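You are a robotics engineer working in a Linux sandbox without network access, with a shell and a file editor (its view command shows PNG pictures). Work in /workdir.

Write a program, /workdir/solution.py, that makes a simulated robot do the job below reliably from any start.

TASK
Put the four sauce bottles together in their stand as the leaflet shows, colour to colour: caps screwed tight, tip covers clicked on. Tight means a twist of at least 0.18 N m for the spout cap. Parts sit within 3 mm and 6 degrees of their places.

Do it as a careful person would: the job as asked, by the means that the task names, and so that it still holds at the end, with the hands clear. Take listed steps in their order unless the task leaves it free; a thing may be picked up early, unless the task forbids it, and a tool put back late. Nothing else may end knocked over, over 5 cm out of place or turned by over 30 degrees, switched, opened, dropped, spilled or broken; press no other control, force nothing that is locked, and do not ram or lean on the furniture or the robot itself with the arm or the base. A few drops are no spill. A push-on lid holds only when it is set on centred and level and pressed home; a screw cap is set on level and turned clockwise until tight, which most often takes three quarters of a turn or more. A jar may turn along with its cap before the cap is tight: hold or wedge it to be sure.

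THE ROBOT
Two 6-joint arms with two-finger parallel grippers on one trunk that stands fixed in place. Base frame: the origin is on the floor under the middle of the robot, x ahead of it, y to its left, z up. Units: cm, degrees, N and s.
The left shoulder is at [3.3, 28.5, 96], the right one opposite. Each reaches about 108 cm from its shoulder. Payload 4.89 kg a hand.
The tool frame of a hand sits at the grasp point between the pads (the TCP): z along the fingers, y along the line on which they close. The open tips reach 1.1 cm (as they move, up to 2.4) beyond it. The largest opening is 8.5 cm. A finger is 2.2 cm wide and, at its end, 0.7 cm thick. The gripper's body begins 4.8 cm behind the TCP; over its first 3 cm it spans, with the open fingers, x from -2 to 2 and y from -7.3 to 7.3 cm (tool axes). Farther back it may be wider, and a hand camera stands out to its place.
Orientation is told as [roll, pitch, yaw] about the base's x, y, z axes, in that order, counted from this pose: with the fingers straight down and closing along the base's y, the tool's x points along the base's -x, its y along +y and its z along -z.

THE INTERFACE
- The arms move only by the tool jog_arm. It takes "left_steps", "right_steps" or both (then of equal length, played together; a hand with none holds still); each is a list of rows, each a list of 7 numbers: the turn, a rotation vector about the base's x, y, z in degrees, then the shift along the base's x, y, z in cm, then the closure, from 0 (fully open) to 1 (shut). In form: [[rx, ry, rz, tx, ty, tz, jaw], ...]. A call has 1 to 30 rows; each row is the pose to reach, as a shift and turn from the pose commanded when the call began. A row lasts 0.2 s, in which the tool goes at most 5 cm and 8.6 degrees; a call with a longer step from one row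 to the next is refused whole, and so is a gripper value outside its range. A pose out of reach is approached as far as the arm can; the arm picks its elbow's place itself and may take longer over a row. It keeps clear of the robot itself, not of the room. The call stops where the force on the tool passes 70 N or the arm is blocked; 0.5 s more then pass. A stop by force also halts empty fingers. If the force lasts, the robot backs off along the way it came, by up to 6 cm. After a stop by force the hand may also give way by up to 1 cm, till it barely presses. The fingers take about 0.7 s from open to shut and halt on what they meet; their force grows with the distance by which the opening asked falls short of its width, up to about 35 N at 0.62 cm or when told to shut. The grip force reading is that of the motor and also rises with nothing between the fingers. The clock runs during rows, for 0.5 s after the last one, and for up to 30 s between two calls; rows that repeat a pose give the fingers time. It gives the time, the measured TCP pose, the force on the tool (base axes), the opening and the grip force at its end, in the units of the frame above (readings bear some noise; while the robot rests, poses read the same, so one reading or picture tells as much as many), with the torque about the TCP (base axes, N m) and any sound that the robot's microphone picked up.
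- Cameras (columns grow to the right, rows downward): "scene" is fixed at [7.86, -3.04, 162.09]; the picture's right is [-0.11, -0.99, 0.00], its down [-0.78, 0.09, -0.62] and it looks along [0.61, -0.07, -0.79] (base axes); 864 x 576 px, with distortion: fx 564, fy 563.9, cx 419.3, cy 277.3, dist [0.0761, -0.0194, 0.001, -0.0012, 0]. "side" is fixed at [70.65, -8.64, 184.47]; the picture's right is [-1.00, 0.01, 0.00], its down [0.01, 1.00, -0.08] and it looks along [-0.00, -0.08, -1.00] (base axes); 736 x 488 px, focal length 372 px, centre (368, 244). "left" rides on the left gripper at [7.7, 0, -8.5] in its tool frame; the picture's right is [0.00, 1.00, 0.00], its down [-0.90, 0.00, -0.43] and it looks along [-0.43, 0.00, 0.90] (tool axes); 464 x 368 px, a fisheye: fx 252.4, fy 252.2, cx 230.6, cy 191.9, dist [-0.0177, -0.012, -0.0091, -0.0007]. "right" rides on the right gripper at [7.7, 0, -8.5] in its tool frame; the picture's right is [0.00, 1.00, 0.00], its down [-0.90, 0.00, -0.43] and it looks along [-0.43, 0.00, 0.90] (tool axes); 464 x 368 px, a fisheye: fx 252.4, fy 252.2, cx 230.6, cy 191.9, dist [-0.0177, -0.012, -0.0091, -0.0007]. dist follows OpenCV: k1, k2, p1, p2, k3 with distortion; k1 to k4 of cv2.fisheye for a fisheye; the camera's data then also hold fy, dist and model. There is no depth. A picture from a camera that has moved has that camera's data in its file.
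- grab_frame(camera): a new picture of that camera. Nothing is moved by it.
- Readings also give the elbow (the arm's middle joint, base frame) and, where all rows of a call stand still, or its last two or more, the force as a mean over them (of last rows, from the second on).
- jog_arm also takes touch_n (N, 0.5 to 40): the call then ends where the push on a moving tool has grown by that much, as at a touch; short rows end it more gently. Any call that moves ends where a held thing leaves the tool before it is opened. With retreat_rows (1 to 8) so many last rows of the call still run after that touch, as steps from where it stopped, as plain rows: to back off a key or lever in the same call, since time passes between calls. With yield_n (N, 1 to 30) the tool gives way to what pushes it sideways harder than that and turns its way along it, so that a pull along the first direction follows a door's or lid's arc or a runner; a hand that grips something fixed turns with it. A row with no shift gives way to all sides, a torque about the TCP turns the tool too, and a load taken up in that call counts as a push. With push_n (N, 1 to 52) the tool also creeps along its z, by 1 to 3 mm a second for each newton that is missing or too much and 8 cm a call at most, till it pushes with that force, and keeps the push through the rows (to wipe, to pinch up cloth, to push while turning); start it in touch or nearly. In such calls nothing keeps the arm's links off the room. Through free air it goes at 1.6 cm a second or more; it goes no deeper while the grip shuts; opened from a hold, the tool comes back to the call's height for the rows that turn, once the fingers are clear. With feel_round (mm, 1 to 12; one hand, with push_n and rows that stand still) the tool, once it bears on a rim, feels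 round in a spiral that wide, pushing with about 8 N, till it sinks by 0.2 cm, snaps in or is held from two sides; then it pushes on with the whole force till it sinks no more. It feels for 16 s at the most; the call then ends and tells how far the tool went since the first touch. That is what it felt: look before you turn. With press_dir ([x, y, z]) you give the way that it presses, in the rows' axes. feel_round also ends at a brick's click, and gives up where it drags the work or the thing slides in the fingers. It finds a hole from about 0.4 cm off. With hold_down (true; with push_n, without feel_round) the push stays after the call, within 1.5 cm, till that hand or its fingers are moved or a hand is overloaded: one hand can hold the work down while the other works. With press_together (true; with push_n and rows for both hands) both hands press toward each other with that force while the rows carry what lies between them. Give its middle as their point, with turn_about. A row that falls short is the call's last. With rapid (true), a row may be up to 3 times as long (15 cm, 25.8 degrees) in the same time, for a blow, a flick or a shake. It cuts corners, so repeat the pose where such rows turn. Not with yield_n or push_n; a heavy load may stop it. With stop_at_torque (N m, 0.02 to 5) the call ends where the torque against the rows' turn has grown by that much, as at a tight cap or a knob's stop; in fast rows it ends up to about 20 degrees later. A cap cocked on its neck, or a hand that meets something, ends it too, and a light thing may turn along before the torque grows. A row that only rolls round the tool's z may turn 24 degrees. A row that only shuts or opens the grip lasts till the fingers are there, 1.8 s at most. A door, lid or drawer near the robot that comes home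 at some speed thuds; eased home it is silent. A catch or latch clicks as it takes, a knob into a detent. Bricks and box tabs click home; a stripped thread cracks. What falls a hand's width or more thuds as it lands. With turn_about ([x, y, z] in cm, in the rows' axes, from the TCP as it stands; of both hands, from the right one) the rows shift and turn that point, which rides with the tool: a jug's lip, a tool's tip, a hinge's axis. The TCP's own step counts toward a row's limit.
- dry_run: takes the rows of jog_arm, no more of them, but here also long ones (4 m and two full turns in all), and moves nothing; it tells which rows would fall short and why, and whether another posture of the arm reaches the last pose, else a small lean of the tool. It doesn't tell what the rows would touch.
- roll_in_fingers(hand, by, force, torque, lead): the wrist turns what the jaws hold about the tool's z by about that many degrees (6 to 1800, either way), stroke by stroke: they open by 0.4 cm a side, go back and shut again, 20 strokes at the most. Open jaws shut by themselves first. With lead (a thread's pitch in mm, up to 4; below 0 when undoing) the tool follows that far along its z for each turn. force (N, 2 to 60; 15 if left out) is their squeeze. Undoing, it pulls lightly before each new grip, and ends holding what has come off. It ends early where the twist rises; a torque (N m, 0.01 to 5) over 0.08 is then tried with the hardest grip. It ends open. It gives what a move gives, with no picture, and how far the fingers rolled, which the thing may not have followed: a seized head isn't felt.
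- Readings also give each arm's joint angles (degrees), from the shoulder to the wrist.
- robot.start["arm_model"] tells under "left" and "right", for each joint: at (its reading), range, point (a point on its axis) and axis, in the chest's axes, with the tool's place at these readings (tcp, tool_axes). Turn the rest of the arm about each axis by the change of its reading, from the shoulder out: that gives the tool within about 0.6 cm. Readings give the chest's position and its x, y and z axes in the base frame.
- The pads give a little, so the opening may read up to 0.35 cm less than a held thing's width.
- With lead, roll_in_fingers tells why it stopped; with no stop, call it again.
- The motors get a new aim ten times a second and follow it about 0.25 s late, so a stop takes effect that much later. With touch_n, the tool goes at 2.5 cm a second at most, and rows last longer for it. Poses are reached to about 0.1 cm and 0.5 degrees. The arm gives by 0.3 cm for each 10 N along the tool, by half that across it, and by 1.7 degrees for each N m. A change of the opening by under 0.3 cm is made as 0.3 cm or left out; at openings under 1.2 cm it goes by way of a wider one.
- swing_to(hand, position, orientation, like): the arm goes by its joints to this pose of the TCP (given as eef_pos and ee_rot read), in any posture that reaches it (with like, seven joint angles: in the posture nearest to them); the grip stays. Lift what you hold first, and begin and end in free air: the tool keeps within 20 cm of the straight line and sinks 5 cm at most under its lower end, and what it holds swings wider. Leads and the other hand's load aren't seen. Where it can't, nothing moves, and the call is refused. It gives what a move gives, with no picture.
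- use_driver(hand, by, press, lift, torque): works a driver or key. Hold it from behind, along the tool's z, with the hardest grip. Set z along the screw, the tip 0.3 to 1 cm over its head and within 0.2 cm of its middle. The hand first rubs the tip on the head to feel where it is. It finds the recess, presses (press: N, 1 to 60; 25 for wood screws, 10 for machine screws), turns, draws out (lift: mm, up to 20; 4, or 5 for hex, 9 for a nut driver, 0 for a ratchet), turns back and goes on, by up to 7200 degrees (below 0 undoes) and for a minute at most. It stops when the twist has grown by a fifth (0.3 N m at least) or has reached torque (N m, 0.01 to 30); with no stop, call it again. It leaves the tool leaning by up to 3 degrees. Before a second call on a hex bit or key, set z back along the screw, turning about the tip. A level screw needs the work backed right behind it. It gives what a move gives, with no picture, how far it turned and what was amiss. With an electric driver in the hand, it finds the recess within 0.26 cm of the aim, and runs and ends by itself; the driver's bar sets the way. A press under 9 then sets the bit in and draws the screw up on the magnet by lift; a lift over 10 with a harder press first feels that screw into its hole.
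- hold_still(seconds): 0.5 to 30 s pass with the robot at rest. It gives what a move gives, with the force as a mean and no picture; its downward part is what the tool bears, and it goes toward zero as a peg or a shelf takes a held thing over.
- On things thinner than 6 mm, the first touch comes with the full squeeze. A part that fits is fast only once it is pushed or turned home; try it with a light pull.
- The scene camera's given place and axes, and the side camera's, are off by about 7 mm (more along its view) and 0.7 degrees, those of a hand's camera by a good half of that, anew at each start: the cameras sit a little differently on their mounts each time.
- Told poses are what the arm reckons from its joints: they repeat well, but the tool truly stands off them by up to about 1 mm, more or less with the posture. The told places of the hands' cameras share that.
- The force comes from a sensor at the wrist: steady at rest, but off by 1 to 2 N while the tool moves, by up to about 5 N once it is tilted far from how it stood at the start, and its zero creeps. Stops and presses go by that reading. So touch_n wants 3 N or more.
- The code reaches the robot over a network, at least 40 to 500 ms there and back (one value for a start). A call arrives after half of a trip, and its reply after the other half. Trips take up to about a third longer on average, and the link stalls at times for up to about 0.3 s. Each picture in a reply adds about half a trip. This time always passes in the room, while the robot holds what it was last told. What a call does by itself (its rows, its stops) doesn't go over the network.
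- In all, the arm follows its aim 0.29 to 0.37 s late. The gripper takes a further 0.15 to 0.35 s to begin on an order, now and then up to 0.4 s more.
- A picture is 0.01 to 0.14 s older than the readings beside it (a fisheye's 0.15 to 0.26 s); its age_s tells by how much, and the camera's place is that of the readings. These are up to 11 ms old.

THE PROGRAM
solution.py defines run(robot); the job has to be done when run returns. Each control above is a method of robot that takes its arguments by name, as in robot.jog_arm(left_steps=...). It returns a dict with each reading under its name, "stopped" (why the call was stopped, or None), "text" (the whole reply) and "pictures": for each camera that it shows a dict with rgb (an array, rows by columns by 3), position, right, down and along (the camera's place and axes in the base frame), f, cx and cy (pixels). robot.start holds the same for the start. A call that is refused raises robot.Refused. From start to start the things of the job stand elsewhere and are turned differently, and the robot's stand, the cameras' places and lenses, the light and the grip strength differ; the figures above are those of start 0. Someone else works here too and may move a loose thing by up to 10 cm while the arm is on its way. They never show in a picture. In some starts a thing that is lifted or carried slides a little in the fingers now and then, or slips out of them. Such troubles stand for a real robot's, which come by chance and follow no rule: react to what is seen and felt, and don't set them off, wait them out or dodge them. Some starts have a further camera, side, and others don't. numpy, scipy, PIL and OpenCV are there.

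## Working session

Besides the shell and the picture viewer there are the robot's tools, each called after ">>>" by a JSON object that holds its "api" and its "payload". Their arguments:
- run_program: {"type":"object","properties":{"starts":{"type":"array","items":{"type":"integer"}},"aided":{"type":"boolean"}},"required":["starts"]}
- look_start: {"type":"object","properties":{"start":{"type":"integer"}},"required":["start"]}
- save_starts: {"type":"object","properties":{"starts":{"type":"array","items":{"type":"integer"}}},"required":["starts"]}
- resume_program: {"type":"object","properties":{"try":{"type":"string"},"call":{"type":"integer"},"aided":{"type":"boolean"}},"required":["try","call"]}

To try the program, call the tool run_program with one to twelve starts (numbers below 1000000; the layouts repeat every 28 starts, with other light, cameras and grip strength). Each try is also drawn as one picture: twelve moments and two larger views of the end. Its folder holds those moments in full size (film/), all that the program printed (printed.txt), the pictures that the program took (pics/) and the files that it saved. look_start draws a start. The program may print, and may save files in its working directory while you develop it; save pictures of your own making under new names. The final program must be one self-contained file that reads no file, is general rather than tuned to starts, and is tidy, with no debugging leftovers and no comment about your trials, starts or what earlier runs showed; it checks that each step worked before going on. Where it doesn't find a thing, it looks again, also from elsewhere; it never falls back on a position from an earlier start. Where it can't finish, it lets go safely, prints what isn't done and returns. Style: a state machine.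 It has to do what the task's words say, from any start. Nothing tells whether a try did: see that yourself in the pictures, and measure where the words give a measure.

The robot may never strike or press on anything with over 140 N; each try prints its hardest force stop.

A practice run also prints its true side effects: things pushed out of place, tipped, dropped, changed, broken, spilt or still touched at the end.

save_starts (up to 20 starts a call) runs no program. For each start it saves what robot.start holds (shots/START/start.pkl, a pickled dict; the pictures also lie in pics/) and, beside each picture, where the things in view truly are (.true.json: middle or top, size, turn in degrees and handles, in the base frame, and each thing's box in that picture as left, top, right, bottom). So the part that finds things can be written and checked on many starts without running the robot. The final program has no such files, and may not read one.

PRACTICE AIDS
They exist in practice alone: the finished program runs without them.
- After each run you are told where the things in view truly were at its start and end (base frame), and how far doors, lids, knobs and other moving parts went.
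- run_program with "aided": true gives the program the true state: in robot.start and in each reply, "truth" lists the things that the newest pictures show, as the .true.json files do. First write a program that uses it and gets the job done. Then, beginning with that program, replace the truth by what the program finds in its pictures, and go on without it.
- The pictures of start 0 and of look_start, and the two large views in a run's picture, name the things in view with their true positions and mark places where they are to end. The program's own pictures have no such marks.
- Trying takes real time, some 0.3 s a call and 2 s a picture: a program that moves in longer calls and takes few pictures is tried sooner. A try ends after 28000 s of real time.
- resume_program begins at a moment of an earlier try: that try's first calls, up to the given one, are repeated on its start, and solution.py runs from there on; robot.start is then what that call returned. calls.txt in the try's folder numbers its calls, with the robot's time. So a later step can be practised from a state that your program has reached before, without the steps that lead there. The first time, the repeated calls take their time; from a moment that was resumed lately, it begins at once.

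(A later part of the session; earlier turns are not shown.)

```bash
cd /workdir/dev && cat src/1_* src/2_* src/3_*
```

```text
"""Put four sauce bottles together in their stand, colour to colour.

The program is a state machine (class Job). It surveys the table with the hand cameras and then
works through the leaflet: bottles, neck seals, drip valves, spout caps, tightening, tip covers.
Each part is looked at right before it is taken, again in the hand, and once more in its place.

Units are cm, degrees, N and N m. Places are in the robot's base frame unless told otherwise.
"""
from collections import Counter, namedtuple
from contextlib import suppress
from functools import lru_cache
from itertools import combinations, permutations, product
from math import acos, asin, atan2, cos, degrees, hypot, radians, sin, sqrt

import cv2
import numpy as np
from scipy.ndimage import map_coordinates
from scipy.optimize import least_squares, linear_sum_assignment
from scipy.spatial.transform import Rotation

HANDS = ("right", "left")
UP = np.array([0.0, 0.0, 1.0])
FLAT = np.array([1.0, 1.0, 0.0])


class Setback(Exception):
    """A step did not work; it may be tried again after a fresh look."""


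# ---------------------------------------------------------------------------------- geometry

def norm(v):
    return np.linalg.norm(v, axis=-1)


def unit(v):
    v = np.asarray(v, float)
    return v / (norm(v)[..., None] + 1e-12)


def heading(azimuth):
    return np.array([cos(radians(azimuth)), sin(radians(azimuth)), 0.0])


def azimuth_of(v):
    return degrees(atan2(v[1], v[0]))


def angle_between(a, b):
    return degrees(acos(np.clip(unit(a) @ unit(b), -1, 1)))


def turn(vector):
    """The rotation matrix of a rotation vector in degrees."""
    return cv2.Rodrigues(np.radians(np.asarray(vector, float)))[0]


def turn_vector(matrix):
    return Rotation.from_matrix(matrix).as_rotvec(degrees=True)


def swing(a, b):
    """The shortest rotation vector that takes direction a to direction b."""
    return unit(np.cross(a, b)) * angle_between(a, b)


def across(axis):
    """Two unit vectors at right angles to an axis and to each other."""
    first = unit(np.cross(axis, UP if abs(axis[2]) < 0.9 else [1.0, 0.0, 0.0]))
    return first, np.cross(axis, first)


def at_height(point, z):
    return np.array([point[0], point[1], z], float)


def grid(*ranges):
    """All points of a lattice, one per row."""
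    return np.stack(np.meshgrid(*ranges, indexing="ij"), -1).reshape(-1, len(ranges))


def span(half, step):
    return np.arange(-round(half / step), round(half / step) + 1) * step


def box_distance(offset, half):
    """The signed distance to a box, of points given from its middle along its axes."""
    excess = np.abs(offset) - half
    return norm(np.maximum(excess, 0)) + np.minimum(excess.max(-1), 0)


class Frame:
    """An origin with two level axes, u and v."""

    def __init__(self, origin, yaw):
        self.origin, self.yaw = np.asarray(origin, float), yaw
        self.u, self.v = heading(yaw), heading(yaw + 90)
        self.axes = np.array([self.u, self.v, UP])

    def point(self, local):
        return self.origin + np.asarray(local, float) @ self.axes

    def local(self, points):
        return (points - self.origin) @ self.axes.T


# --------------------------------------------------------------------------------- the robot

FINGERS_DOWN = np.diag([-1.0, 1.0, -1.0])
FULL_OPENING = 8.53
PAD_HALF_WIDTH, PAD_THICKNESS, PAD_LENGTH = 1.1, 0.7, 3.75
ARM_BASE = {"right": np.array([6.0, -42.0, 96.0]), "left": np.array([6.0, 42.0, 96.0])}
UPPER_ARM, FOREARM, WRIST_SIDE, WRIST_STEP, WRIST_TO_TCP = 42.5, 39.2, 13.4, 10.0, 24.2
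JOINT_RANGE = np.array([[-165, 165], [-90, 107], [14, 159], [-61, 268], [20, 160], [-171, 171]])
CAMERA_PLACE = np.array([7.7, 0.0, -8.5])
CAMERA_AXES = Rotation.from_matrix(np.array([[0, 1, 0], [-0.902, 0, -0.4316], [-0.4316, 0, 0.902]]).T).as_matrix()

Posture = namedtuple("Posture", "joints balls")


class Pose(namedtuple("Pose", "position rotation")):
    def shifted(self, offset):
        return Pose(self.position + offset, self.rotation)

    def turned(self, vector, about):
        return Pose(about + turn(vector) @ (self.position - about), turn(vector) @ self.rotation)

    def gap(self, other):
        """The distance and the angle to another pose."""
        return norm(other.position - self.position), norm(turn_vector(other.rotation @ self.rotation.T))

    @property
    def lean(self):
        return angle_between(self.rotation[:, 2], -UP)

    @property
    def eye(self):
        return self.position + self.rotation @ CAMERA_PLACE


def aim(yaw, lean=0.0, toward=0.0):
    """A tool orientation: fingers down and turned by yaw, then leant toward an azimuth."""
    return turn(np.cross(heading(toward), UP) * lean) @ turn(UP * yaw) @ FINGERS_DOWN


def reach_of_tips(opening):
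    """How far the finger tips stand beyond the TCP at an opening."""
    return sqrt(5.75 ** 2 - (opening / 2 - 0.55) ** 2) - 3.3


def posture(hand, position, rotation):
    """The joint angles of a pose and balls that fill the arm; None if it is out of reach."""
    side = 1 if hand == "right" else -1
    base, forward = ARM_BASE[hand], rotation[:, 2]
    wrist = position - WRIST_TO_TCP * forward - base
    radius = hypot(wrist[0], wrist[1])
    if radius < 25:
        return None
    pan = atan2(wrist[1], wrist[0]) - side * asin(WRIST_SIDE / radius)
    out, lateral = np.array([cos(pan), sin(pan), 0]), np.array([-sin(pan), cos(pan), 0])
    pitch = atan2(-(forward @ out), -forward[2])
    step = cos(pitch) * out - sin(pitch) * UP
    inner = wrist - WRIST_STEP * step
    ahead, above = inner @ out, inner[2]
    bend = (ahead ** 2 + above ** 2 - UPPER_ARM ** 2 - FOREARM ** 2) / (2 * UPPER_ARM * FOREARM)
    if abs(bend) > 1:
        return None
    elbow = acos(bend)
    lift = atan2(ahead, above) - atan2(FOREARM * sin(elbow), UPPER_ARM + FOREARM * cos(elbow))
    joints = np.degrees([side * pan, lift, elbow, lift + elbow - pitch, acos(side * forward @ lateral),
                         atan2(side * step @ rotation[:, 1], -step @ rotation[:, 0])])
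    if (joints < JOINT_RANGE[:, 0]).any() or (joints > JOINT_RANGE[:, 1]).any():
        return None
    end = ahead * out + above * UP
    knee = UPPER_ARM * (sin(lift) * out + cos(lift) * UP)
    centres = [wrist - 5 * step, inner, inner - 3 * step, (inner + end) / 2, end - 3 * side * lateral,
               end, end + (knee - end) / 6, end + (knee - end) / 3]
    return Posture(joints, np.c_[base + np.array(centres), np.full(len(centres), 4.8)])


def pose_of(hand, joints):
    """The pose that joint angles give."""
    side = 1 if hand == "right" else -1
    lift, elbow, fold, tilt, roll = np.radians(joints[1:])
    out, lateral, pitch = heading(side * joints[0]), heading(side * joints[0] + 90), lift + elbow - fold
    step = cos(pitch) * out - sin(pitch) * UP
    forward = side * cos(tilt) * lateral - sin(tilt) * (sin(pitch) * out + cos(pitch) * UP)
    x_axis = -cos(roll) * step - side * sin(roll) * np.cross(forward, step)
    wrist = sum(length * (sin(angle) * out + cos(angle) * UP) for length, angle in ((UPPER_ARM, lift),
                                                                                  (FOREARM, lift + elbow)))
    wrist += ARM_BASE[hand] + side * WRIST_SIDE * lateral + WRIST_STEP * step
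    return Pose(wrist + WRIST_TO_TCP * forward, np.array([x_axis, np.cross(forward, x_axis), forward]).T)


@lru_cache(maxsize=64)
def hand_balls(opening):
    """Balls (x, y, z, radius) in the tool frame that outline the hand at an opening."""
    inner, tip = opening / 2, reach_of_tips(opening)
    finger = [(x, inner + y, tip - back, 0.0) for x in (-PAD_HALF_WIDTH, 0, PAD_HALF_WIDTH)
              for y, back in ((0, 0), (0.7, 0), (0, 1.2), (1.3, 0.65), (0, 2.4), (1.3, 1.8), (1.3, 3))]
    for x in (-0.8, 0.8):
        finger += [(x, inner + 1.0, tip - 4.9, 1.0), (x, (inner + 2.3) / 2, tip / 2 - 6.5, 1.1)]
        for share in (0, 0.33, 0.67, 1):
            finger.append((x * 0.8, (1 - share) * (inner + 2.45) + share * 6.3,
                           (1 - share) * (tip - 5.1) - share * 8.4, 0.8))
    finger += [(0, 1.2, -6.5, 1.8), (0, 3.2, -8.7, 1.8)]
    body = [(0, 0, z, 4.1) for z in (-13, -16, -19, -22, -25, -27)]
    body += [(0, 0, -9, 2.2), (2.6, 0, -11.3, 1.3), (5.2, 0, -11.5, 1.0), (8.1, 0, -10, 1.9),
             (-4.3, 0.7, -9.7, 1.8), (-4.3, -0.7, -9.7, 1.8), (-4.2, 0, -11.3, 2.0)]
    return np.array(finger + [(x, -y, z, r) for x, y, z, r in finger] + body)


def placed(balls, position, rotation):
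    """Balls of the tool frame in the base frame."""
    return np.c_[position + balls[:, :3] @ rotation.T, balls[:, 3]]


# --------------------------------------------------------------------------------- the parts

class Shape:
    """A solid of revolution, given by its outline as (radius, height) corners."""

    STEP, BORDER = 0.04, 1.0

    def __init__(self, outline):
        self.outline = np.array(outline, float)
        self.radius, self.height = self.outline.max(0)
        self.size = hypot(self.radius, self.height / 2)
        radii = np.arange(0, self.radius + self.BORDER, self.STEP)
        heights = np.arange(-self.BORDER, self.height + self.BORDER, self.STEP)
        closed = self.outline
        if closed[0, 0] == 0:
            closed = np.vstack([closed[1:-1], closed[-2:0:-1] * [-1, 1]])
        closed = closed.astype(np.float32)
        self.field = np.array([[-cv2.pointPolygonTest(closed, (r, h), True) for h in heights] for r in radii])
        self.limit = np.array([[0, -self.BORDER], [radii[-1], heights[-1]]])

    def distance(self, radius, height):
        """The signed distance to the surface."""
        r, h = np.minimum(radius, self.limit[1, 0]), np.clip(height, *self.limit[:, 1])
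        inside = map_coordinates(self.field, [r / self.STEP, (h + self.BORDER) / self.STEP], order=1, mode="nearest")
        return inside + np.hypot(radius - r, height - h)


BOTTLE_RADIUS, BOTTLE_HEIGHT, SHOULDER, NECK_RADIUS, MOUTH_RADIUS = 2.5, 13.0, 11.2, 1.7, 1.45
LABEL_BAND = (5.7, 9.7)
SEAL_RADIUS, SEAL_CORD = 2.05, 0.25
SHAPES = {
    "bottle": Shape([(0, 0), (BOTTLE_RADIUS, 0), (BOTTLE_RADIUS, SHOULDER), (NECK_RADIUS, SHOULDER),
                     (NECK_RADIUS, BOTTLE_HEIGHT), (0, BOTTLE_HEIGHT)]),
    "seal": Shape([(SEAL_RADIUS + SEAL_CORD * cos(a), SEAL_CORD + SEAL_CORD * sin(a))
                   for a in np.radians(np.arange(0, 360, 45))]),
    "valve": Shape([(0, 0), (1.42, 0), (1.42, 0.6), (1.75, 0.6), (1.75, 0.85), (0.6, 0.85), (0.6, 1.95), (0, 1.95)]),
    "cap": Shape([(0, 0), (2.21, 0), (2.21, 2.2), (1.6, 2.74), (1.22, 2.74), (0.57, 4.6), (0.33, 4.6), (0.33, 5.4),
                  (0, 5.5)]),
    "cover": Shape([(0, 0), (0.66, 0), (0.66, 1.48), (0.47, 1.8), (0, 1.8)]),
}
SAUCES = ("brown", "yellow", "red", "green")
SEATS = {"bottle": 0.0, "seal": 11.2, "valve": 12.35, "cap": 11.75, "cover": 16.3}  # bases over the cup's floor

TABLE_TOP, TABLE_DEPTH = 72.0, 76.0
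TRAY_FLOOR, TRAY_RIM, RIB_TOP, RIB_HALF = 72.6, 73.5, 73.4, (1.4, 2.8)
RIM_INSET, RIM_HALF_WIDTH = 0.35, 0.5
STAND_HALF, CUP_FLOOR, CUP_RIM, CUP_RADII = np.array([14.4, 5.0, 2.4]), 73.0, 76.8, (2.65, 2.9)
CUPS = np.array([[u, 0.7, 0.0] for u in (-10.65, -3.55, 3.55, 10.65)])
STAND_LABELS = np.array([[u, -4.16, 2.2] for u in (-10.59, -3.53, 3.53, 10.59)])
LABEL_HALF, LABEL_LEAN = (3.28, 1.0), 18.0
LEAFLET_WIDTH, LEAFLET_LENGTH, LEAFLET_LEAN, LEAFLET_FOOT = 42.0, 30.0, 25.0, 20.0


def colour_of(kind, sauce):
    return {"seal": "black", "valve": "blue"}.get(kind, sauce)


class Part:
    """A part with its middle and its axis, which points up once the part is in its place."""

    def __init__(self, kind, colour, middle, axis=UP):
        self.kind, self.colour, self.shape = kind, colour, SHAPES[kind]
        self.middle, self.axis = np.array(middle, float), unit(axis)

    def __str__(self):
        return f"{self.colour} {self.kind}"

    def moved(self, middle, axis=None):
        return Part(self.kind, self.colour, middle, self.axis if axis is None else axis)

    def carried(self, position, rotation):
        """The part that is given in a tool's frame, in the base frame."""
        return self.moved(position + rotation @ self.middle, rotation @ self.axis)

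    def relative_to(self, position, rotation):
        return self.moved(rotation.T @ (self.middle - position), rotation.T @ self.axis)

    def point(self, height):
        """The point on the axis at a height over the part's own base."""
        return self.middle + self.axis * (height - self.shape.height / 2)

    @property
    def top(self):
        return self.point(self.shape.height)

    @property
    def tilt(self):
        return angle_between(self.axis, UP)

    @property
    def lowest(self):
        radii, heights = self.shape.outline.T
        slope = sqrt(max(0.0, 1 - self.axis[2] ** 2))
        return self.point(0)[2] + (heights * self.axis[2] - radii * slope).min()

    def resting_on(self, floor):
        return self.moved(self.middle + UP * (floor - self.lowest))

    def distance(self, points):
        offset = points - self.point(0)
        height = offset @ self.axis
        return self.shape.distance(np.sqrt(np.maximum((offset ** 2).sum(-1) - height ** 2, 0)), height)

    def miss(self, origin, rays):
        """By how much each ray passes the part's coloured surface; below zero where it meets it."""
        if self.kind == "bottle":
            return self.miss_label(origin, rays)
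        along = (rays @ (self.middle - origin))[:, None]
        for count, half in ((21, self.shape.size), (9, self.shape.size / 10)):
            along = along + np.linspace(-half, half, count)
            distance = self.distance(origin + along[..., None] * rays[:, None])
            along = np.take_along_axis(along, distance.argmin(1)[:, None], 1)
        return distance.min(1)

    def miss_label(self, origin, rays):
        offset, rise = origin - self.point(np.mean(LABEL_BAND)), rays @ self.axis
        sideways = rays - rise[:, None] * self.axis
        slope = norm(sideways) + 1e-9
        nearest = -(sideways @ offset) / slope ** 2
        radius = norm(offset - (offset @ self.axis) * self.axis + nearest[:, None] * sideways)
        entry = nearest - np.sqrt(np.maximum(BOTTLE_RADIUS ** 2 - radius ** 2, 0.05)) / slope
        beyond = (np.abs(offset @ self.axis + entry * rise) - np.ptp(LABEL_BAND) / 2) * slope
        return np.maximum(radius - BOTTLE_RADIUS + 0.07, beyond)

    def circles(self, rings, count):
        """Points on circles round the axis, each circle given as (radius, height)."""
        first, second = across(self.axis)
        angles = np.linspace(0, 2 * np.pi, count, endpoint=False)[:, None]
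        return np.array([self.point(h) + r * (first * np.cos(angles) + second * np.sin(angles)) for r, h in rings])

    def balls(self):
        """Points on the outline, as balls without a radius."""
        rings = [(r, h) for r, h in self.shape.outline if r > 0]
        if self.kind == "bottle":
            rings += [(self.shape.radius, h) for h in (2.5, 5, 7.5)]
        return np.pad(self.circles(rings, 8).reshape(-1, 3), ((0, 0), (0, 1)))


class Room:
    """What is known of the table and of the things on it."""

    def __init__(self):
        self.table = None
        self.table_width = None
        self.stand = None
        self.order = None
        self.leaflet = None
        self.trays = []
        self.ribs = []
        self.loose = []
        self.fitted = {}
        self.failed_grasps = []

    @property
    def parts(self):
        return self.loose + list(self.fitted.values())

    def cup(self, colour):
        return at_height(self.stand.point(CUPS[self.order.index(colour)]), CUP_FLOOR)

    def seat(self, kind, sauce):
        """A part as it sits once it is fitted."""
        bottle = self.fitted.get(("bottle", sauce))
        foot = at_height(bottle.middle, CUP_FLOOR) if bottle else self.cup(sauce)
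        return Part(kind, colour_of(kind, sauce), foot + UP * (SEATS[kind] + SHAPES[kind].height / 2))

    def stack(self, sauce):
        return [part for (_, name), part in self.fitted.items() if name == sauce]

    def move_stand(self, stand):
        """Take over a new place of the stand; what stands in it has gone along if it has really moved."""
        if self.stand and norm(stand.point(CUPS) - self.stand.point(CUPS)).max() > 0.25:
            for part in self.fitted.values():
                part.middle = stand.point(self.stand.local(part.middle))
        self.stand = stand

    def move_stack(self, sauce, point):
        for part in self.stack(sauce):
            part.middle = at_height(point, part.middle[2])

    def floor_under(self, points):
        on_tray = sum((np.abs(frame.local(points)[..., :2]) < half).all(-1) for frame, half in self.trays)
        return TABLE_TOP + (TRAY_FLOOR - TABLE_TOP) * (on_tray > 0)

    def inside_table(self, points):
        """How far points lie inside the table's outline."""
        half = np.array([self.table_width, TABLE_DEPTH]) / 2
        return -box_distance(self.table.local(points)[..., :2] - half, half)

    def to_walls(self, points):
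        local = self.table.local(points)
        return np.minimum(self.table_width - local[..., 0], TABLE_DEPTH - local[..., 1])

    def to_leaflet(self, points):
        u, v, z = np.moveaxis(self.leaflet.local(points), -1, 0)
        lean = radians(LEAFLET_LEAN)
        excess = np.stack([np.abs(u) - LEAFLET_WIDTH / 2, np.maximum(z * sin(lean) - v * cos(lean), v - LEAFLET_FOOT),
                           z - LEAFLET_LENGTH * cos(lean)], -1)
        return norm(np.maximum(excess, 0)) + np.minimum(excess.max(-1), 0)

    def to_stand(self, points):
        local = self.stand.local(points)
        return np.minimum(box_distance(local - [0, 0, 1.6], [*STAND_HALF[:2], 1.6]),
                          box_distance(local - [0, CUPS[0, 1], STAND_HALF[2]], [13.6, CUP_RADII[1], STAND_HALF[2]]))

    def to_ground(self, points):
        """The distance to the table top, the trays and their ribs."""
        height = points[..., 2]
        nearest = height - TABLE_TOP
        for frame, half in self.trays:
            outside = box_distance(frame.local(points)[..., :2], half)
            for beside, top in ((outside, TRAY_FLOOR), (np.abs(outside + RIM_INSET) - RIM_HALF_WIDTH, TRAY_RIM)):
                over = height - top
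                nearest = np.minimum(nearest, np.hypot(np.maximum(beside, 0), np.maximum(over, 0))
                                     + np.minimum(np.maximum(beside, over), 0))
        for frame in self.ribs:
            nearest = np.minimum(nearest, box_distance(frame.local(points), [*RIB_HALF, RIB_TOP - TABLE_TOP - 0.1]))
        return nearest

    def to_steps(self, points):
        """The level distance to the table's edge, the trays' rims and the ribs."""
        nearest = [self.inside_table(points)]
        nearest += [np.abs(box_distance(frame.local(points)[..., :2], half) + RIM_INSET) - RIM_HALF_WIDTH
                    for frame, half in self.trays]
        nearest += [box_distance(frame.local(points)[..., :2], RIB_HALF) for frame in self.ribs]
        return np.min(nearest, 0)

    def to_things(self, points, skip=()):
        """The distance to walls, leaflet, stand and parts, less a margin for what is known only roughly."""
        nearest = np.minimum(np.minimum(self.to_walls(points), self.to_leaflet(points)) - 0.4, self.to_stand(points))
        for part in self.parts:
            near = norm(points - part.middle) < part.shape.size + 8
            if part not in skip and near.any():
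                nearest[near] = np.minimum(nearest[near], part.distance(points[near]))
        return nearest

    def hides(self, eye, point, skip=()):
        """Whether the leaflet, the stand or a bottle with its parts is in the line of sight to a point."""
        small = [part for part in self.loose if part.kind != "bottle"]
        line = np.linspace(eye, point + unit(eye - point), 80)
        return bool((np.minimum(self.to_things(line, [*skip, *small]), 9)[self.to_walls(line) > 1] < 0.3).any())
# ------------------------------------------------------------------------------------ vision

# Straight stretches of the fully open gripper's outline (tool frame, the side y > 0), and how
# many points are taken along each.
GRIPPER_EDGES = (
    ((0.92, 4.33, 0.83), (0.94, 4.90, 0.86), 3), ((-1.13, 4.26, 1.03), (0.87, 4.25, 1.03), 5),
    ((-1.16, 4.26, -2.58), (-1.18, 4.26, 0.72), 7), ((0.68, 5.52, -0.95), (0.79, 5.50, -2.64), 4),
    ((0.73, 6.09, -3.25), (0.80, 6.52, -3.49), 3), ((1.17, 7.28, -4.47), (1.16, 7.10, -6.00), 6),
    ((1.14, 0.71, -4.98), (1.15, 1.26, -4.99), 4), ((1.08, 1.55, -5.17), (1.02, 1.56, -5.35), 2),
)
HUES = {"red": (-20, 10), "brown": (10, 35), "yellow": (35, 70), "green": (100, 162), "teal": (162, 200),
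        "blue": (200, 235)}
WIDEST_VIEW = 56.0

Blob = namedtuple("Blob", "ray solid_angle border wholeness")


def sample(image, pixels):
    return map_coordinates(image, [pixels[..., 1], pixels[..., 0]], order=1, mode="nearest")


def morph(mask, operation, size):
    return cv2.morphologyEx(mask.astype(np.uint8), operation, np.ones((size, size), np.uint8)) > 0


def borders(mask):
    return [line[:, 0] for line in cv2.findContours(mask.astype(np.uint8), cv2.RETR_EXTERNAL, cv2.CHAIN_APPROX_NONE)[0]]


def steepest(layers, spots, outward, reach):
    """Near each spot, along its outward direction: the place of the steepest edge, and that edge's step."""
    steps = span(reach, 0.25)
    profile = np.dstack([sample(layer, spots[:, None] + steps[:, None] * outward[:, None]) for layer in layers])
    rise, steps = profile[:, 6:] - profile[:, :-6], steps[3:-3]
    rise = norm(rise) if len(layers) > 1 else rise[..., 0]
    weight = np.maximum(rise - rise.max(1, keepdims=True) / 2, 0) * (np.abs(steps - steps[rise.argmax(1), None]) < 2)
    return spots + outward * (weight @ steps / (weight.sum(1) + 1e-9))[:, None], rise.max(1)


class Lens:
    """The fisheye of a hand camera, and how it truly sits on its mount."""

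    def __init__(self, picture):
        self.focal = np.array([picture["f"], picture.get("fy", picture["f"])])
        self.centre = np.array([picture["cx"], picture["cy"]])
        self.bend = picture["dist"]
        self.size = np.array(picture["rgb"].shape[1::-1])
        self.mount = np.zeros(6)
        self.white = np.ones(3, np.float32)
        pixels = np.dstack(np.meshgrid(*map(np.arange, self.size)))
        self.field = self.rays(pixels)[..., 2] > cos(radians(WIDEST_VIEW))
        self.field[[0, -1]] = self.field[:, [0, -1]] = False

    def stretch(self, angle):
        return angle * (1 + sum(k * angle ** (2 * n + 2) for n, k in enumerate(self.bend)))

    def rays(self, pixels):
        offset, angles = (pixels - self.centre) / self.focal, np.linspace(0, 1.35, 400)
        angle = np.interp(norm(offset), self.stretch(angles), angles)[..., None]
        return np.concatenate([unit(offset) * np.sin(angle), np.cos(angle)], -1)

    def project(self, points):
        """Pixels of points in the camera's own frame."""
        radius = norm(points[..., :2]) + 1e-9
        angle = np.minimum(np.arctan2(radius, points[..., 2]), 1.35)
        return self.centre + self.focal * points[..., :2] * (self.stretch(angle) / radius)[..., None]

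    def project_tool(self, points, mount=None):
        """Pixels of points in the tool frame."""
        mount = self.mount if mount is None else mount
        return self.project(((points - CAMERA_PLACE) @ CAMERA_AXES - mount[:3]) @ turn(mount[3:]))

    def calibrate(self, pictures):
        """Find the mount from the open gripper's outline, and the colour cast from grey things."""
        pixels = np.concatenate([p["rgb"][20:230:3, 60:400:3].reshape(-1, 3) for p in pictures]).astype(float)
        brightest = pixels.max(1)
        grey = pixels[(pixels.min(1) > 0.78 * brightest) & (brightest > 80) & (brightest < 240)]
        self.white = np.median(grey / grey.mean(1, keepdims=True), 0).astype(np.float32)

        image = np.max([p["rgb"].mean(-1) for p in pictures], 0)
        points, ways = [], []
        for (start, end, count), side in product(GRIPPER_EDGES, (1, -1)):
            start, end = np.multiply(start, [1, side, 1]), np.multiply(end, [1, side, 1])
            points += [start + (end - start) * (n + 0.5) / count for n in range(count)]
            ways += [(end - start) * side] * count
        points = np.array(points)
        tangents = unit(self.project_tool(points + 1e-3 * np.array(ways)) - self.project_tool(points))
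        outward = tangents[:, ::-1] * [1, -1]

        def contrast(mount):
            spots = self.project_tool(points, mount)
            return (sample(image, spots + 3 * outward) - sample(image, spots - 3 * outward)).mean()

        mount = max(grid(span(1, 0.1), span(1, 0.1), span(1.2, 0.3), [0], [0], [0]), key=contrast)
        for reach in (6, 4, 3):
            edges, steps = steepest([image], self.project_tool(points, mount), outward, reach)
            clear = (steps > 12) & (edges[:, 1] < self.size[1] - 4)

            def errors(trial):
                return np.r_[((self.project_tool(points, trial) - edges) * outward).sum(1)[clear], trial[3:] * 0.8]

            mount = least_squares(errors, mount, loss="soft_l1", f_scale=0.4).x
        self.mount = mount

    def gripper_mask(self, opening):
        """The pixels that the hand's own fingers and palm cover."""
        inner, tip = opening / 2, reach_of_tips(opening)
        pad = grid([-1.1, 0, 1.1], [inner, inner + 0.7], [tip - 0.1, tip - 2, tip - 4])
        backing = grid([-1.0, 1.0], [inner + 0.7, inner + 1.35], [tip - 0.6, tip - 2, tip - 4])
        links = np.vstack([grid([-1.9, 1.9], [inner + 0.2, inner + 1.5, inner + 3.2], [tip - 4.1]),
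                           grid([-1.9, 1.9], [1.0, 4.0, 7.2], [-8.0])])
        palm = grid([-1.5, 1.5], [-3.2, -1.6, 0], [-4.8, -7.5])
        mask = np.zeros(self.size[::-1], np.uint8)
        for corners, side in product((pad, backing, links, palm), (1, -1)):
            hull = cv2.convexHull(self.project_tool(corners * [1, side, 1]).round().astype(np.int32))
            cv2.fillConvexPoly(mask, hull, 1)
        return morph(mask, cv2.MORPH_DILATE, 3)


class View:
    """A hand camera's picture, with its pixels sorted by colour."""

    def __init__(self, picture, lens, opening):
        told = Rotation.from_matrix(np.array([picture["right"], picture["down"], picture["along"]]).T).as_matrix()
        self.lens = lens
        self.origin = picture["position"] + told @ lens.mount[:3]
        self.axes = told @ turn(lens.mount[3:])
        self.open = lens.field & ~lens.gripper_mask(opening)
        self.rgb = cv2.GaussianBlur(picture["rgb"].astype(np.float32), (0, 0), 0.6) / lens.white
        hue, saturation, value = cv2.split(cv2.cvtColor(self.rgb, cv2.COLOR_RGB2HSV))
        hue = (hue + 30) % 360 - 30
        self.layers = np.sqrt(np.moveaxis(self.rgb, -1, 0))
        self.light = np.log(self.rgb[..., 1:].mean(-1) + 12)
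        self.chroma = saturation * value / 100
        self.colours, self.known_blobs = {}, {}
        for name, (low, high) in HUES.items():
            tinted = (hue >= low) & (hue < high) & self.open & (saturation > 0.16) & (self.chroma > 0.04)
            strong = morph(tinted & (saturation > 0.3) & (self.chroma > 0.09), cv2.MORPH_OPEN, 2)
            self.colours[name] = morph(strong, cv2.MORPH_DILATE, 5) & tinted

    def project(self, points):
        return self.lens.project((points - self.origin) @ self.axes)

    def rays(self, pixels):
        return self.lens.rays(pixels) @ self.axes.T

    def under(self, mask, pixels):
        pixels = np.clip(pixels.round().astype(int), 0, self.lens.size - 1)
        return mask[pixels[..., 1], pixels[..., 0]]

    def shows(self, points, colour=None):
        """Whether points lie in the open part of the picture, and on a colour if one is given."""
        return self.under(self.colours[colour] if colour else self.open, self.project(points))

    def scale(self, point):
        """Centimetres per pixel at a point."""
        return norm(point - self.origin) / self.lens.focal[0]

    def on_level(self, rays, z):
        return self.origin + rays * ((z - self.origin[2]) / np.minimum(rays[..., 2], -0.05))[..., None]

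    def blobs(self, colour):
        if colour not in self.known_blobs:
            mask = morph(morph(self.colours[colour], cv2.MORPH_CLOSE, 3), cv2.MORPH_OPEN, 3)
            self.known_blobs[colour] = [self.blob(border) for border in borders(mask)]
        return self.known_blobs[colour]

    def blob(self, border, reach=3):
        """The blob whose border runs along the steepest edges close to a closed line of pixels."""
        free = self.under(self.open, border[:, None] + grid([-1, 0, 1], [-1, 0, 1])).all(1)
        outward = unit(np.roll(border, -2, 0) - np.roll(border, 2, 0))[:, ::-1] * [-1, 1]
        border = steepest(self.layers, border + 0.3 * outward, outward, reach)[0]
        moments = cv2.moments(border.astype(np.float32))
        middle = np.array([moments["m10"], moments["m01"]]) / max(moments["m00"], 1e-6)
        return Blob(self.rays(middle), moments["m00"] / self.lens.focal.prod(), self.rays(border[free]), free.mean())

    def silhouette(self, part):
        """The pixels that a part would cover."""
        mask = np.zeros(self.open.shape, np.uint8)
        circles = self.project(part.circles(part.shape.outline, 24)).round().astype(np.int32)
        for pair in zip(circles, circles[1:]):
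            cv2.fillConvexPoly(mask, cv2.convexHull(np.vstack(pair)), 1)
        return mask
```

```bash
cd /workdir/dev && cat src/4_* src/5_*
```

```text
# ------------------------------------------------------------- finding things by their edges

def edge(start, end, step, count=24):
    """A pattern of point pairs along a line: the first of each is brighter and lies a step off it."""
    points = np.linspace(start, end, count)
    return np.array([points + step, points - step])


def ring(bright, dark, count=32):
    """A pattern of point pairs on two circles."""
    ways = np.array([heading(360 * n / count) for n in range(count)])
    return np.array([ways * bright, ways * dark])


def contrast(views, pairs, layer="light", limit=9.0):
    """The mean step between the paired points of patterns (..., 2, count, 3)."""
    total = seen = 0
    for view in views:
        pixels = view.project(pairs)
        shown = view.under(view.open, pixels).all(-2)
        values = sample(getattr(view, layer), pixels)
        total = total + (np.clip(values[..., 0, :] - values[..., 1, :], -limit, limit) * shown).sum(-1)
        seen = seen + shown.sum(-1)
    return total / np.maximum(seen, 0.6 * pairs.shape[-2])


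def search(pattern, score, frame, ranges, rounds=2):
    """The frame, shifted and turned within ranges of (half, step) for u, v and yaw, where a pattern scores best."""
    halves, steps = np.array(ranges, float).T
    best = np.zeros(3)
    for _ in range(rounds + 1):
        trials = best + grid(*map(span, halves, steps))
        shape = (-1,) + (1,) * (pattern.ndim - 1)
        flat = (pattern[..., 0] + 1j * pattern[..., 1]) * np.exp(1j * np.radians(trials[:, 2])).reshape(shape)
        flat += (trials[:, 0] + 1j * trials[:, 1]).reshape(shape)
        scores = score(frame.point(np.stack(np.broadcast_arrays(flat.real, flat.imag, pattern[..., 2]), -1)))
        best = trials[scores.argmax()]
        halves, steps = np.minimum(halves, steps), steps / 3
    return Frame(frame.point([*best[:2], 0]), frame.yaw + best[2]), scores.max()


FIXED = (0, 1)
ORDERS = np.array(list(permutations(range(4))))
LABEL_UPWARD = np.array([0, sin(radians(LABEL_LEAN)), cos(radians(LABEL_LEAN))])
LABEL_SPOTS = STAND_LABELS[:, None] + np.array([[u, 0, 0] + LABEL_UPWARD * w
                                                 for u in np.linspace(-2.8, 2.8, 5) for w in (-0.6, 0.6)])


def label_cover(views, spots):
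    """For the spots (..., 4, count, 3) of the stand's labels: how well each colour covers each label."""
    cover = []
    for colour in SAUCES:
        shares = [view.shows(spots, colour).mean(-1) for view in views]
        cover.append(np.sort(shares, 0)[-2:].mean(0))
    return np.stack(cover, -1)


def find_stand(views):
    """The stand's frame and the order of its colours, from the row of labels; None if it is not in view."""
    pitch, guesses = STAND_LABELS[1, 0] - STAND_LABELS[0, 0], []
    for view in views:
        spots = [(colour, view.on_level(blob.ray, TABLE_TOP + STAND_LABELS[0, 2]))
                 for colour in SAUCES for blob in view.blobs(colour)]
        for (first, a), (second, b) in combinations(spots, 2):
            if first != second and abs(norm(a - b) - pitch) < 1.0:
                yaw = azimuth_of(b - a if np.cross(b - a, a)[2] > 0 else a - b)
                between = Frame(at_height((a + b) / 2, TABLE_TOP), yaw)
                guesses += [Frame(between.point([n * pitch, -STAND_LABELS[0, 1], 0]), yaw) for n in (-1, 0, 1)]
    if not guesses:
        return None

    def score(spots):
        return label_cover(views, spots)[..., range(4), ORDERS].mean(-1).max(-1)

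    guess = guesses[score(np.array([frame.point(LABEL_SPOTS) for frame in guesses])).argmax()]
    stand = search(LABEL_SPOTS, score, guess, [(0.9, 0.3), (0.9, 0.3), (4, 2)], rounds=0)[0]
    cover = label_cover(views, stand.point(LABEL_SPOTS))[range(4), ORDERS]
    best = cover.sum(1).argmax()
    if (np.sort(cover[best])[:2] < (0.05, 0.45)).any():
        return None
    return refine_stand(views, stand), [SAUCES[n] for n in ORDERS[best]]


def refine_stand(views, stand):
    """The stand's frame, to a fraction of a pixel, from the borders of its labels."""
    gap = 1.3 * min(view.scale(stand.origin) for view in views)
    borders = []
    for label, side in product(STAND_LABELS, (1, -1)):
        long_side = label + side * LABEL_HALF[1] * LABEL_UPWARD + [[-2.8, 0, 0], [2.8, 0, 0]]
        short_side = label + [side * LABEL_HALF[0], 0, 0] + np.outer((-0.5, 0.5), LABEL_UPWARD)
        borders += [edge(*long_side, -side * gap * unit([0, 1, 0.4]), 5), edge(*short_side, [-side * gap, 0, 0], 3)]
    return search(np.concatenate(borders, 1), lambda pairs: contrast(views, pairs, "chroma"), stand,
                  [(3.0, 0.15), (0.6, 0.15), (1.5, 0.75)])[0]


def find_table(views, stand):
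    """The table's frame, at its front left corner, and its width up to the wall."""
    def score(pairs):
        return contrast(views, pairs, limit=0.5)

    front = search(edge([-35, 0, 0], [35, 0, 0], [0, 0.5, 0]), score, Frame(stand.point([0, -22, 0]), stand.yaw),
                   [FIXED, (14, 0.5), (30, 1.0)], rounds=1)[0]
    table = search(edge([0, 2, 0], [0, 45, 0], [0.5, 0, 0]), score, Frame(front.point([-44, 0, 0]), front.yaw),
                   [(16, 0.4), FIXED, FIXED], rounds=1)[0]
    seam = np.concatenate([edge([side, 1, 0], [side, 60, 0], [side, 0, 0], 60) for side in (0.6, -0.6)], 1)
    wall = search(seam, lambda pairs: contrast(views, pairs, limit=0.1), Frame(table.point([97, 0, 0]), table.yaw),
                  [(7, 0.25), FIXED, FIXED], rounds=1)[0]
    return table, table.local(wall.origin)[0]


def find_leaflet(views, table, width):
    """The frame at the middle of the leaflet's lower edge."""
    def score(pairs):
        return contrast(views, pairs, limit=0.25)

    half, upward = LEAFLET_WIDTH / 2, np.array([0, sin(radians(LEAFLET_LEAN)), cos(radians(LEAFLET_LEAN))])
    foot = edge([-15, 0, 0], [15, 0, 0], [0, 0.35, 0], 20)
    sides = [edge([side * half, 0, 0] + upward, [side * half, 0, 0] + 10 * upward, [-side * 0.35, 0, 0], 8)
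             for side in (1, -1)]
    leaflet = Frame(table.point([width / 2 - 4, 47, 0]), table.yaw)
    leaflet = search(foot, score, leaflet, [FIXED, (11, 0.35), (21, 1.5)], rounds=1)[0]
    return search(np.concatenate([foot] + sides, 1), score, leaflet, [(16, 0.35), FIXED, FIXED], rounds=1)[0]


MAP_STEP = 0.2


def table_map(room, z):
    """A lattice of points over the table, as rows and columns."""
    columns, rows = np.meshgrid(np.arange(0, room.table_width, MAP_STEP), np.arange(0, TABLE_DEPTH, MAP_STEP))
    return room.table.point(np.dstack([columns, rows, np.full_like(rows, z - TABLE_TOP)]))


def find_trays(views, room):
    spots = table_map(room, TRAY_RIM)
    teal = sum(view.shows(spots, "teal").astype(int) for view in views)
    seen = sum(view.shows(spots).astype(int) for view in views)
    mask = morph(teal > 0.5 * seen, cv2.MORPH_OPEN, 5).astype(np.uint8)
    trays = []
    for contour in cv2.findContours(mask, cv2.RETR_EXTERNAL, cv2.CHAIN_APPROX_SIMPLE)[0]:
        middle, size, yaw = cv2.minAreaRect(contour)
        if min(size) * MAP_STEP > 12:
            frame = Frame(room.table.point([*np.multiply(middle, MAP_STEP), 0]), room.table.yaw + yaw)
            trays.append((frame, np.multiply(size, MAP_STEP / 2)))
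    return trays


def ring_map(view, spots, bright, dark):
    """For each spot of a lattice: how much brighter than a dark circle the bright circles are, all round."""
    pixels = view.project(spots)
    light, reach = sample(view.light, pixels), round(max(*bright, dark) / MAP_STEP) + 1
    steps = []
    for radius in bright:
        for sector in np.split(ring(radius, dark, 36), 6, axis=1):
            kernel = np.zeros((2 * reach + 1, 2 * reach + 1), np.float32)
            for circle, sign in zip((sector[..., :2] / MAP_STEP).round().astype(int) + reach, (1, -1)):
                np.add.at(kernel, tuple(circle.T), sign / len(circle))
            steps.append(cv2.filter2D(light, -1, kernel))
    shown = morph(view.under(view.open, pixels), cv2.MORPH_ERODE, 2 * reach - 3)
    return np.sort(steps, 0)[1] * shown


def peaks(scores, spots, least, apart):
    """The spots with the highest scores, best first."""
    found, scores = [], scores.copy()
    while scores.max() > least and len(found) < 25:
        found.append(spots[np.unravel_index(scores.argmax(), scores.shape)])
        scores[norm(spots - found[-1]) < apart] = 0
    return found


def find_seals(views, room):
    """Dark rings that lie on the ribs, the trays or the table."""
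    found = []
    for floor in (RIB_TOP, TABLE_TOP + 0.3):
        spots = table_map(room, floor + SEAL_CORD)
        scores = np.sort([ring_map(view, spots, (1.2, 2.9), SEAL_RADIUS) for view in views], 0)[-2:].mean(0)
        for spot in peaks(scores * (room.to_stand(spots) > 1.5), spots, 0.17, 3.5):
            if all(norm(spot - seal.middle) > 3.5 for seal in found):
                found.append(Part("seal", "black", spot))
    return found


def bottle_wall(view, foot, heights):
    """Pixels of the side of a standing bottle that faces a camera, a row for each height; None if not in view."""
    facing = unit((view.origin - foot) * FLAT)
    rim = np.array([foot + BOTTLE_RADIUS * facing @ turn(UP * angle) for angle in span(56, 14)])
    pixels = view.project(np.array([rim + UP * height for height in heights]))
    steep = angle_between(view.origin - foot - UP * LABEL_BAND[1], UP) < 10
    return None if steep or not view.under(view.open, pixels).all() else pixels


def label_evidence(views, foot):
    """How much darker than its body the label of a bottle that stands here is, and how well each colour covers it."""
    steps, covers = [], [np.zeros(4)]
    for view in views:
        pixels = bottle_wall(view, foot, (LABEL_BAND[0] + 0.8, LABEL_BAND[1] - 0.8, 3.0, 4.2, 11.0))
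        if pixels is not None:
            pale = np.log(sample(view.rgb.min(-1), pixels) + 12).mean(1)
            steps.append(np.clip(min(pale[2:4].mean(), pale[4]) - pale[:2].mean(), 0, 0.4))
            covers.append([view.under(view.colours[colour], pixels[:2]).mean() for colour in SAUCES])
    return sum(steps) / max(len(steps), 2), np.sort(covers, 0)[-2:].mean(0)


def find_bottles(views, room):
    """Bottles that stand outside the stand: a dark mouth in a white ring, with a label below."""
    feet = table_map(room, TABLE_TOP)
    feet[..., 2] = room.floor_under(feet)
    rings = np.array([ring_map(view, feet + UP * BOTTLE_HEIGHT, (NECK_RADIUS,), 1.15) for view in views])
    scores = rings.clip(0, 0.3).sum(0) / np.maximum((rings != 0).sum(0), 2.5) * (room.to_stand(feet) > 2)
    likely = []
    for foot in peaks(scores, feet, 0.04, 2.5):
        step, cover = label_evidence(views, foot)
        likely.append((scores[norm(feet - foot) == 0][0] * step * 10 * (cover + 0.1), foot))
    if not likely:
        return []
    fitness = np.array([fitness for fitness, _ in likely])
    return [Part("bottle", SAUCES[colour], likely[n][1] + UP * BOTTLE_HEIGHT / 2)
            for n, colour in zip(*linear_sum_assignment(np.sqrt(fitness), maximize=True)) if fitness[n, colour] > 0.02]


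# ----------------------------------------------------------- finding things by their colours

# For each kind: the tilts at which it comes to rest (with a cost for the rare ones), the height of the
# middle of its outline over its base, and the least and the most area of that outline.
RESTS = {"bottle": {0: 0, 90: 0}, "valve": {0: 0, 135: 4, 180: 5}, "cap": {0: 0, 90: 0, 121: 0},
         "cover": {90: 0, 0: 0, 180: 0.5}}
BULK = {"bottle": 7.7, "valve": 0.7, "cap": 1.8, "cover": 0.9}
AREAS = {"bottle": (12.0, 27.0), "valve": (3.5, 14.0), "cap": (9.0, 25.0), "cover": (1.2, 4.5)}
LYING_HEIGHT = {"bottle": 3.8, "valve": 0.8, "cap": 2.0, "cover": 0.7}

Fit = namedtuple("Fit", "part cost error")
LOOSEST_FIT = 1.8  # the mean distance in pixels between a part's outline and its edges in the picture
UNLIKELY = 6.0  # the cost of taking it that a part leans on a rim, or has slid in the fingers


def sightings(view, room, kind, colour):
    """Spots where a picture shows a blob of a part's colour and size that no known tall thing explains."""
    spots = []
    for blob in view.blobs(colour):
        spot = view.on_level(blob.ray, TABLE_TOP + LYING_HEIGHT[kind])
        spot = view.on_level(blob.ray, room.floor_under(spot) + LYING_HEIGHT[kind])
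        least, most = AREAS[kind]
        if (least < blob.solid_angle * norm(spot - view.origin) ** 2 < most and blob.wholeness > 0.75
                and room.inside_table(spot) > 0 and not room.hides(view.origin, spot)):
            spots.append(spot)
    return spots


def find_parts(views, room, kind, colour, count):
    """Up to count loose parts of a kind and colour, the ones that are seen best."""
    spots = [(spot, 1 / view.scale(spot)) for view in views for spot in sightings(view, room, kind, colour)]
    found = []
    while spots and len(found) < count:
        places, weights = map(np.array, zip(*spots))
        near = norm(places[:, None] - places) < 1.5
        group = near[(near @ weights).argmax()]
        spot = np.average(places[group], 0, weights[group])
        spots = [entry for entry in spots if norm(entry[0] - spot) > 2.5]
        if not any(other.colour == colour and other.distance(spot[None])[0] < 0.3 for other in room.parts):
            fit = fit_resting(Part(kind, colour, spot), spot, views, room)
            if fit and fit.error < 1.2:
                found.append(fit.part)
    return found


def outlines(part, spot, views):
    """For each picture that shows a part's colour about a spot: the rays along the border of that colour."""
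    sights = []
    reach = (3.4 if part.kind == "bottle" else hypot(part.shape.radius, part.shape.height - BULK[part.kind])) + 0.8
    for view in views:
        way, distance = unit(spot - view.origin), norm(spot - view.origin)
        blobs = [blob for blob in view.blobs(part.colour) if len(blob.border) > 8
                 and (norm(blob.border - way) * distance < reach).mean() > 0.3]
        if blobs:
            blob = max(blobs, key=lambda blob: blob.solid_angle)
            rays = blob.border[norm(blob.border - way) * distance < reach]
            sights.append((view, rays[::len(rays) // 60 + 1]))
    return sights


def adjust(part, sights, expectation, inner_weight=1.0):
    """Shift and tilt a part until its outline runs along the rays, within what is expected of it."""
    first, second = across(part.axis)

    def trial(change):
        return part.moved(part.middle + change[:3], part.axis + change[3] * first + change[4] * second)

    def misses(candidate):
        pixels = [candidate.miss(view.origin, rays) / view.scale(part.middle) for view, rays in sights]
        return [np.maximum(miss, miss * inner_weight) for miss in pixels]

    def errors(change):
        candidate = trial(change - 1)
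        weighted = [np.sign(miss) * np.sqrt(np.log1p(2 * miss ** 2) * 25 / max(len(miss), 25)) for miss in misses(candidate)]
        return np.concatenate(weighted + [expectation(candidate)])

    result = least_squares(errors, np.ones(5), diff_step=3e-3, max_nfev=20, ftol=1e-3,
                           x_scale=[1, 1, 1, 0.4, 0.4])
    fitted = trial(result.x - 1)
    return Fit(fitted, result.cost, np.minimum(np.abs(np.concatenate(misses(fitted))), 4).mean())


def snap(part, views, expectation):
    """Fit a part to the edges next to its outline; None if the outline is not in view."""
    fit = None
    for reach in (4, 3):
        edges = [(view, view.blob(border, reach).border) for view in views for border in borders(view.silhouette(part))]
        edges = [(view, rays[::len(rays) // 80 + 1]) for view, rays in edges if len(rays) > 8]
        if edges:
            fit = adjust(part, edges, expectation)
            part = fit.part
    return fit


def match(part, sights, expectation):
    """Fit a part to the border of its colour, which gloss and shade may eat into, and then to the edges next to it."""
    rough = adjust(part, sights, expectation, inner_weight=0.4)
    fine = part.kind != "bottle" and snap(rough.part, [view for view, _ in sights], expectation) or rough
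    return Fit(fine.part, fine.cost + rough.cost, max(fine.error, rough.error))


def close_to(part, shift, tilt, axes=np.eye(3), cost=0.0):
    """The expectation that a part keeps its pose, give or take shifts and tilts along some axes."""
    return lambda candidate: np.r_[(candidate.middle - part.middle) @ axes / shift,
                                   (candidate.axis - part.axis) @ axes / np.radians(tilt), sqrt(2 * cost)]


def coverage(part, views):
    """The share of a part's silhouette that shows its colour."""
    inside = [view.colours[part.colour][(view.silhouette(part) > 0) & view.open] for view in views]
    return sum(pixels.sum() for pixels in inside) / max(sum(map(len, inside)), 1)


def fit_resting(part, spot, views, room):
    """The pose of a part that rests on the table or a tray about a spot; None if no picture shows it."""
    views = sorted((view for view in views if view.shows(spot) and not room.hides(view.origin, spot, [part])),
                   key=lambda view: view.scale(spot))
    sights = outlines(part, spot, views[:3])
    if not sights:
        return None
    floor, fits = room.floor_under(spot), []
    centres = (spot, sights[0][0].on_level(sights[0][1].mean(0), floor + LYING_HEIGHT[part.kind]))
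    for tilt, rarity in RESTS[part.kind].items():
        def at_rest(candidate, tilt=radians(tilt), rarity=rarity):
            axis = sin(tilt) * unit(candidate.axis * FLAT) + cos(tilt) * UP
            return np.r_[(candidate.lowest - floor) / 0.05, (candidate.axis - axis) / 0.02, sqrt(2 * rarity)]

        guesses = []
        for centre, azimuth in product(centres, range(0, 360, 20) if tilt % 180 else (0,)):
            axis = sin(radians(tilt)) * heading(azimuth) + cos(radians(tilt)) * UP
            guess = part.moved(centre + axis * (part.shape.height / 2 - BULK[part.kind]), axis).resting_on(floor)
            guesses.append((sum(np.abs(guess.miss(view.origin, rays)).mean() for view, rays in sights), guess))
        fits.append(match(min(guesses, key=lambda entry: entry[0])[1], sights, at_rest))
        if tilt == 90:
            fits.append(match(fits[-1].part.moved(fits[-1].part.middle, -fits[-1].part.axis), sights, at_rest))
    fits = sorted((fit._replace(part=fit.part.resting_on(floor)) for fit in fits), key=lambda fit: fit.cost)
    if part.kind != "bottle" and room.to_steps(fits[0].part.middle) < part.shape.size:
        fits += [match(fit.part, sights, close_to(fit.part, (1.0, 1.0, 0.3), 15.0, cost=UNLIKELY)) for fit in fits[:2]]
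    return min(fits, key=lambda fit: fit.cost)


def fit_expected(part, views, *expectations):
    """The pose of a part that meets one of some expectations best; None if no picture shows it about there."""
    sights = outlines(part, part.point(BULK[part.kind]), views)
    if not sights:
        return None
    fit = min((match(part, sights, expectation) for expectation in expectations), key=lambda fit: fit.cost)
    return fit.part if fit.error < LOOSEST_FIT else None


# Circular edges, each (radius, 1 if it is brighter outside else -1).
MOUTH_EDGES = ((MOUTH_RADIUS, 1),)
SEAL_EDGES = ((SEAL_RADIUS + SEAL_CORD, 1), (SEAL_RADIUS - SEAL_CORD, -1))
FLANGE_EDGES, FLANGE_HEIGHT = ((SHAPES["valve"].radius, -1),), 0.75


def fit_ring(views, centre, edges, reach, layer="light", limit=0.6):
    """The centre of level circular edges, and their contrast."""
    gap = max(0.08, 1.2 * min(view.scale(centre) for view in views))
    pattern = np.concatenate([ring(radius + side * gap, radius - side * gap) for radius, side in edges], 1)
    frame, score = search(pattern, lambda pairs: contrast(views, pairs, layer, limit), Frame(centre, 0),
                          [(reach, gap), (reach, gap), FIXED])
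    return frame.origin, score


def find_mouth(views, expected):
    """The middle of a standing bottle's mouth; None if it is not about where it is expected."""
    centre, score = fit_ring(views, expected, MOUTH_EDGES, 1.0)
    return centre if score > 0.1 else None


def find_flange(views, valve):
    """The middle of a fitted valve's flange; None if it is not about where it is expected."""
    centre, score = fit_ring(views, valve.point(FLANGE_HEIGHT), FLANGE_EDGES, 1.0, "chroma", 2.0)
    return centre if score > 0.15 else None


def refit(part, views, room):
    """A loose part as close pictures show it; None if it is not there."""
    if part.kind == "seal":
        centre, score = max((fit_ring(views, at_height(part.middle, floor + SEAL_CORD), SEAL_EDGES, 1.0)
                             for floor in (RIB_TOP, room.floor_under(part.middle))), key=lambda found: found[1])
        return part.moved(centre) if score > 0.15 else None
    if part.kind == "bottle" and part.tilt < 10:
        mouth = find_mouth(views, part.top)
        return None if mouth is None else part.moved(at_height(mouth, part.middle[2]))
    if part.lowest > CUP_RIM:
        return fit_expected(part, views, close_to(part, 0.5, 12.0))
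    fit = fit_resting(part, part.point(BULK[part.kind]), views, room)
    if fit and fit.error < LOOSEST_FIT:
        return fit.part
    fit = snap(part, views, close_to(part, (0.2, 0.2, 0.05), (6.0, 6.0, 1.0)))
    return fit.part if fit and fit.error < LOOSEST_FIT and coverage(fit.part, views) > 0.5 else None


def refit_held(part, view, tool_axes):
    """A part between the pads, along which it may have slid and about whose line it may have turned."""
    if part.kind == "seal":
        centre, score = fit_ring([view], part.middle, SEAL_EDGES, 0.6)
        return part.moved(centre) if score > 0.1 else None
    return fit_expected(part, [view], close_to(part, (0.12, 0.04, 0.12), (2.0, 0.7, 2.0), tool_axes),
                        close_to(part, (0.3, 0.04, 0.7), (15.0, 0.7, 15.0), tool_axes, UNLIKELY))


def locate_fitted(part, view):
    """A point on the axis of a fitted part; None if it is not about where it is expected."""
    if part.kind == "bottle":
        return find_mouth([view], part.top)
    if part.kind == "seal":
        centre, score = fit_ring([view], part.middle, SEAL_EDGES, 0.4)
        return centre if score > 0.15 else None
    if part.kind == "valve":
        return find_flange([view], part)
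    if part.kind == "cap":
        seen = fit_expected(part, [view], close_to(part, (0.5, 0.5, 0.04), 0.5))
        return seen and seen.middle
    return part.middle if coverage(part, [view]) > 0.4 else None


def detect(views, room, kind, colour, count):
    """Up to count loose parts of a kind and colour that are not known yet."""
    if kind == "seal":
        found = find_seals(views, room)
    elif kind == "bottle":
        found = [bottle for bottle in find_bottles(views, room) if bottle.colour == colour]
    else:
        found = []
    found = [part for part in found if all(norm(part.middle - other.middle) > 3 for other in room.parts)]
    return found[:count] if found or kind == "seal" else find_parts(views, room, kind, colour, count)
```

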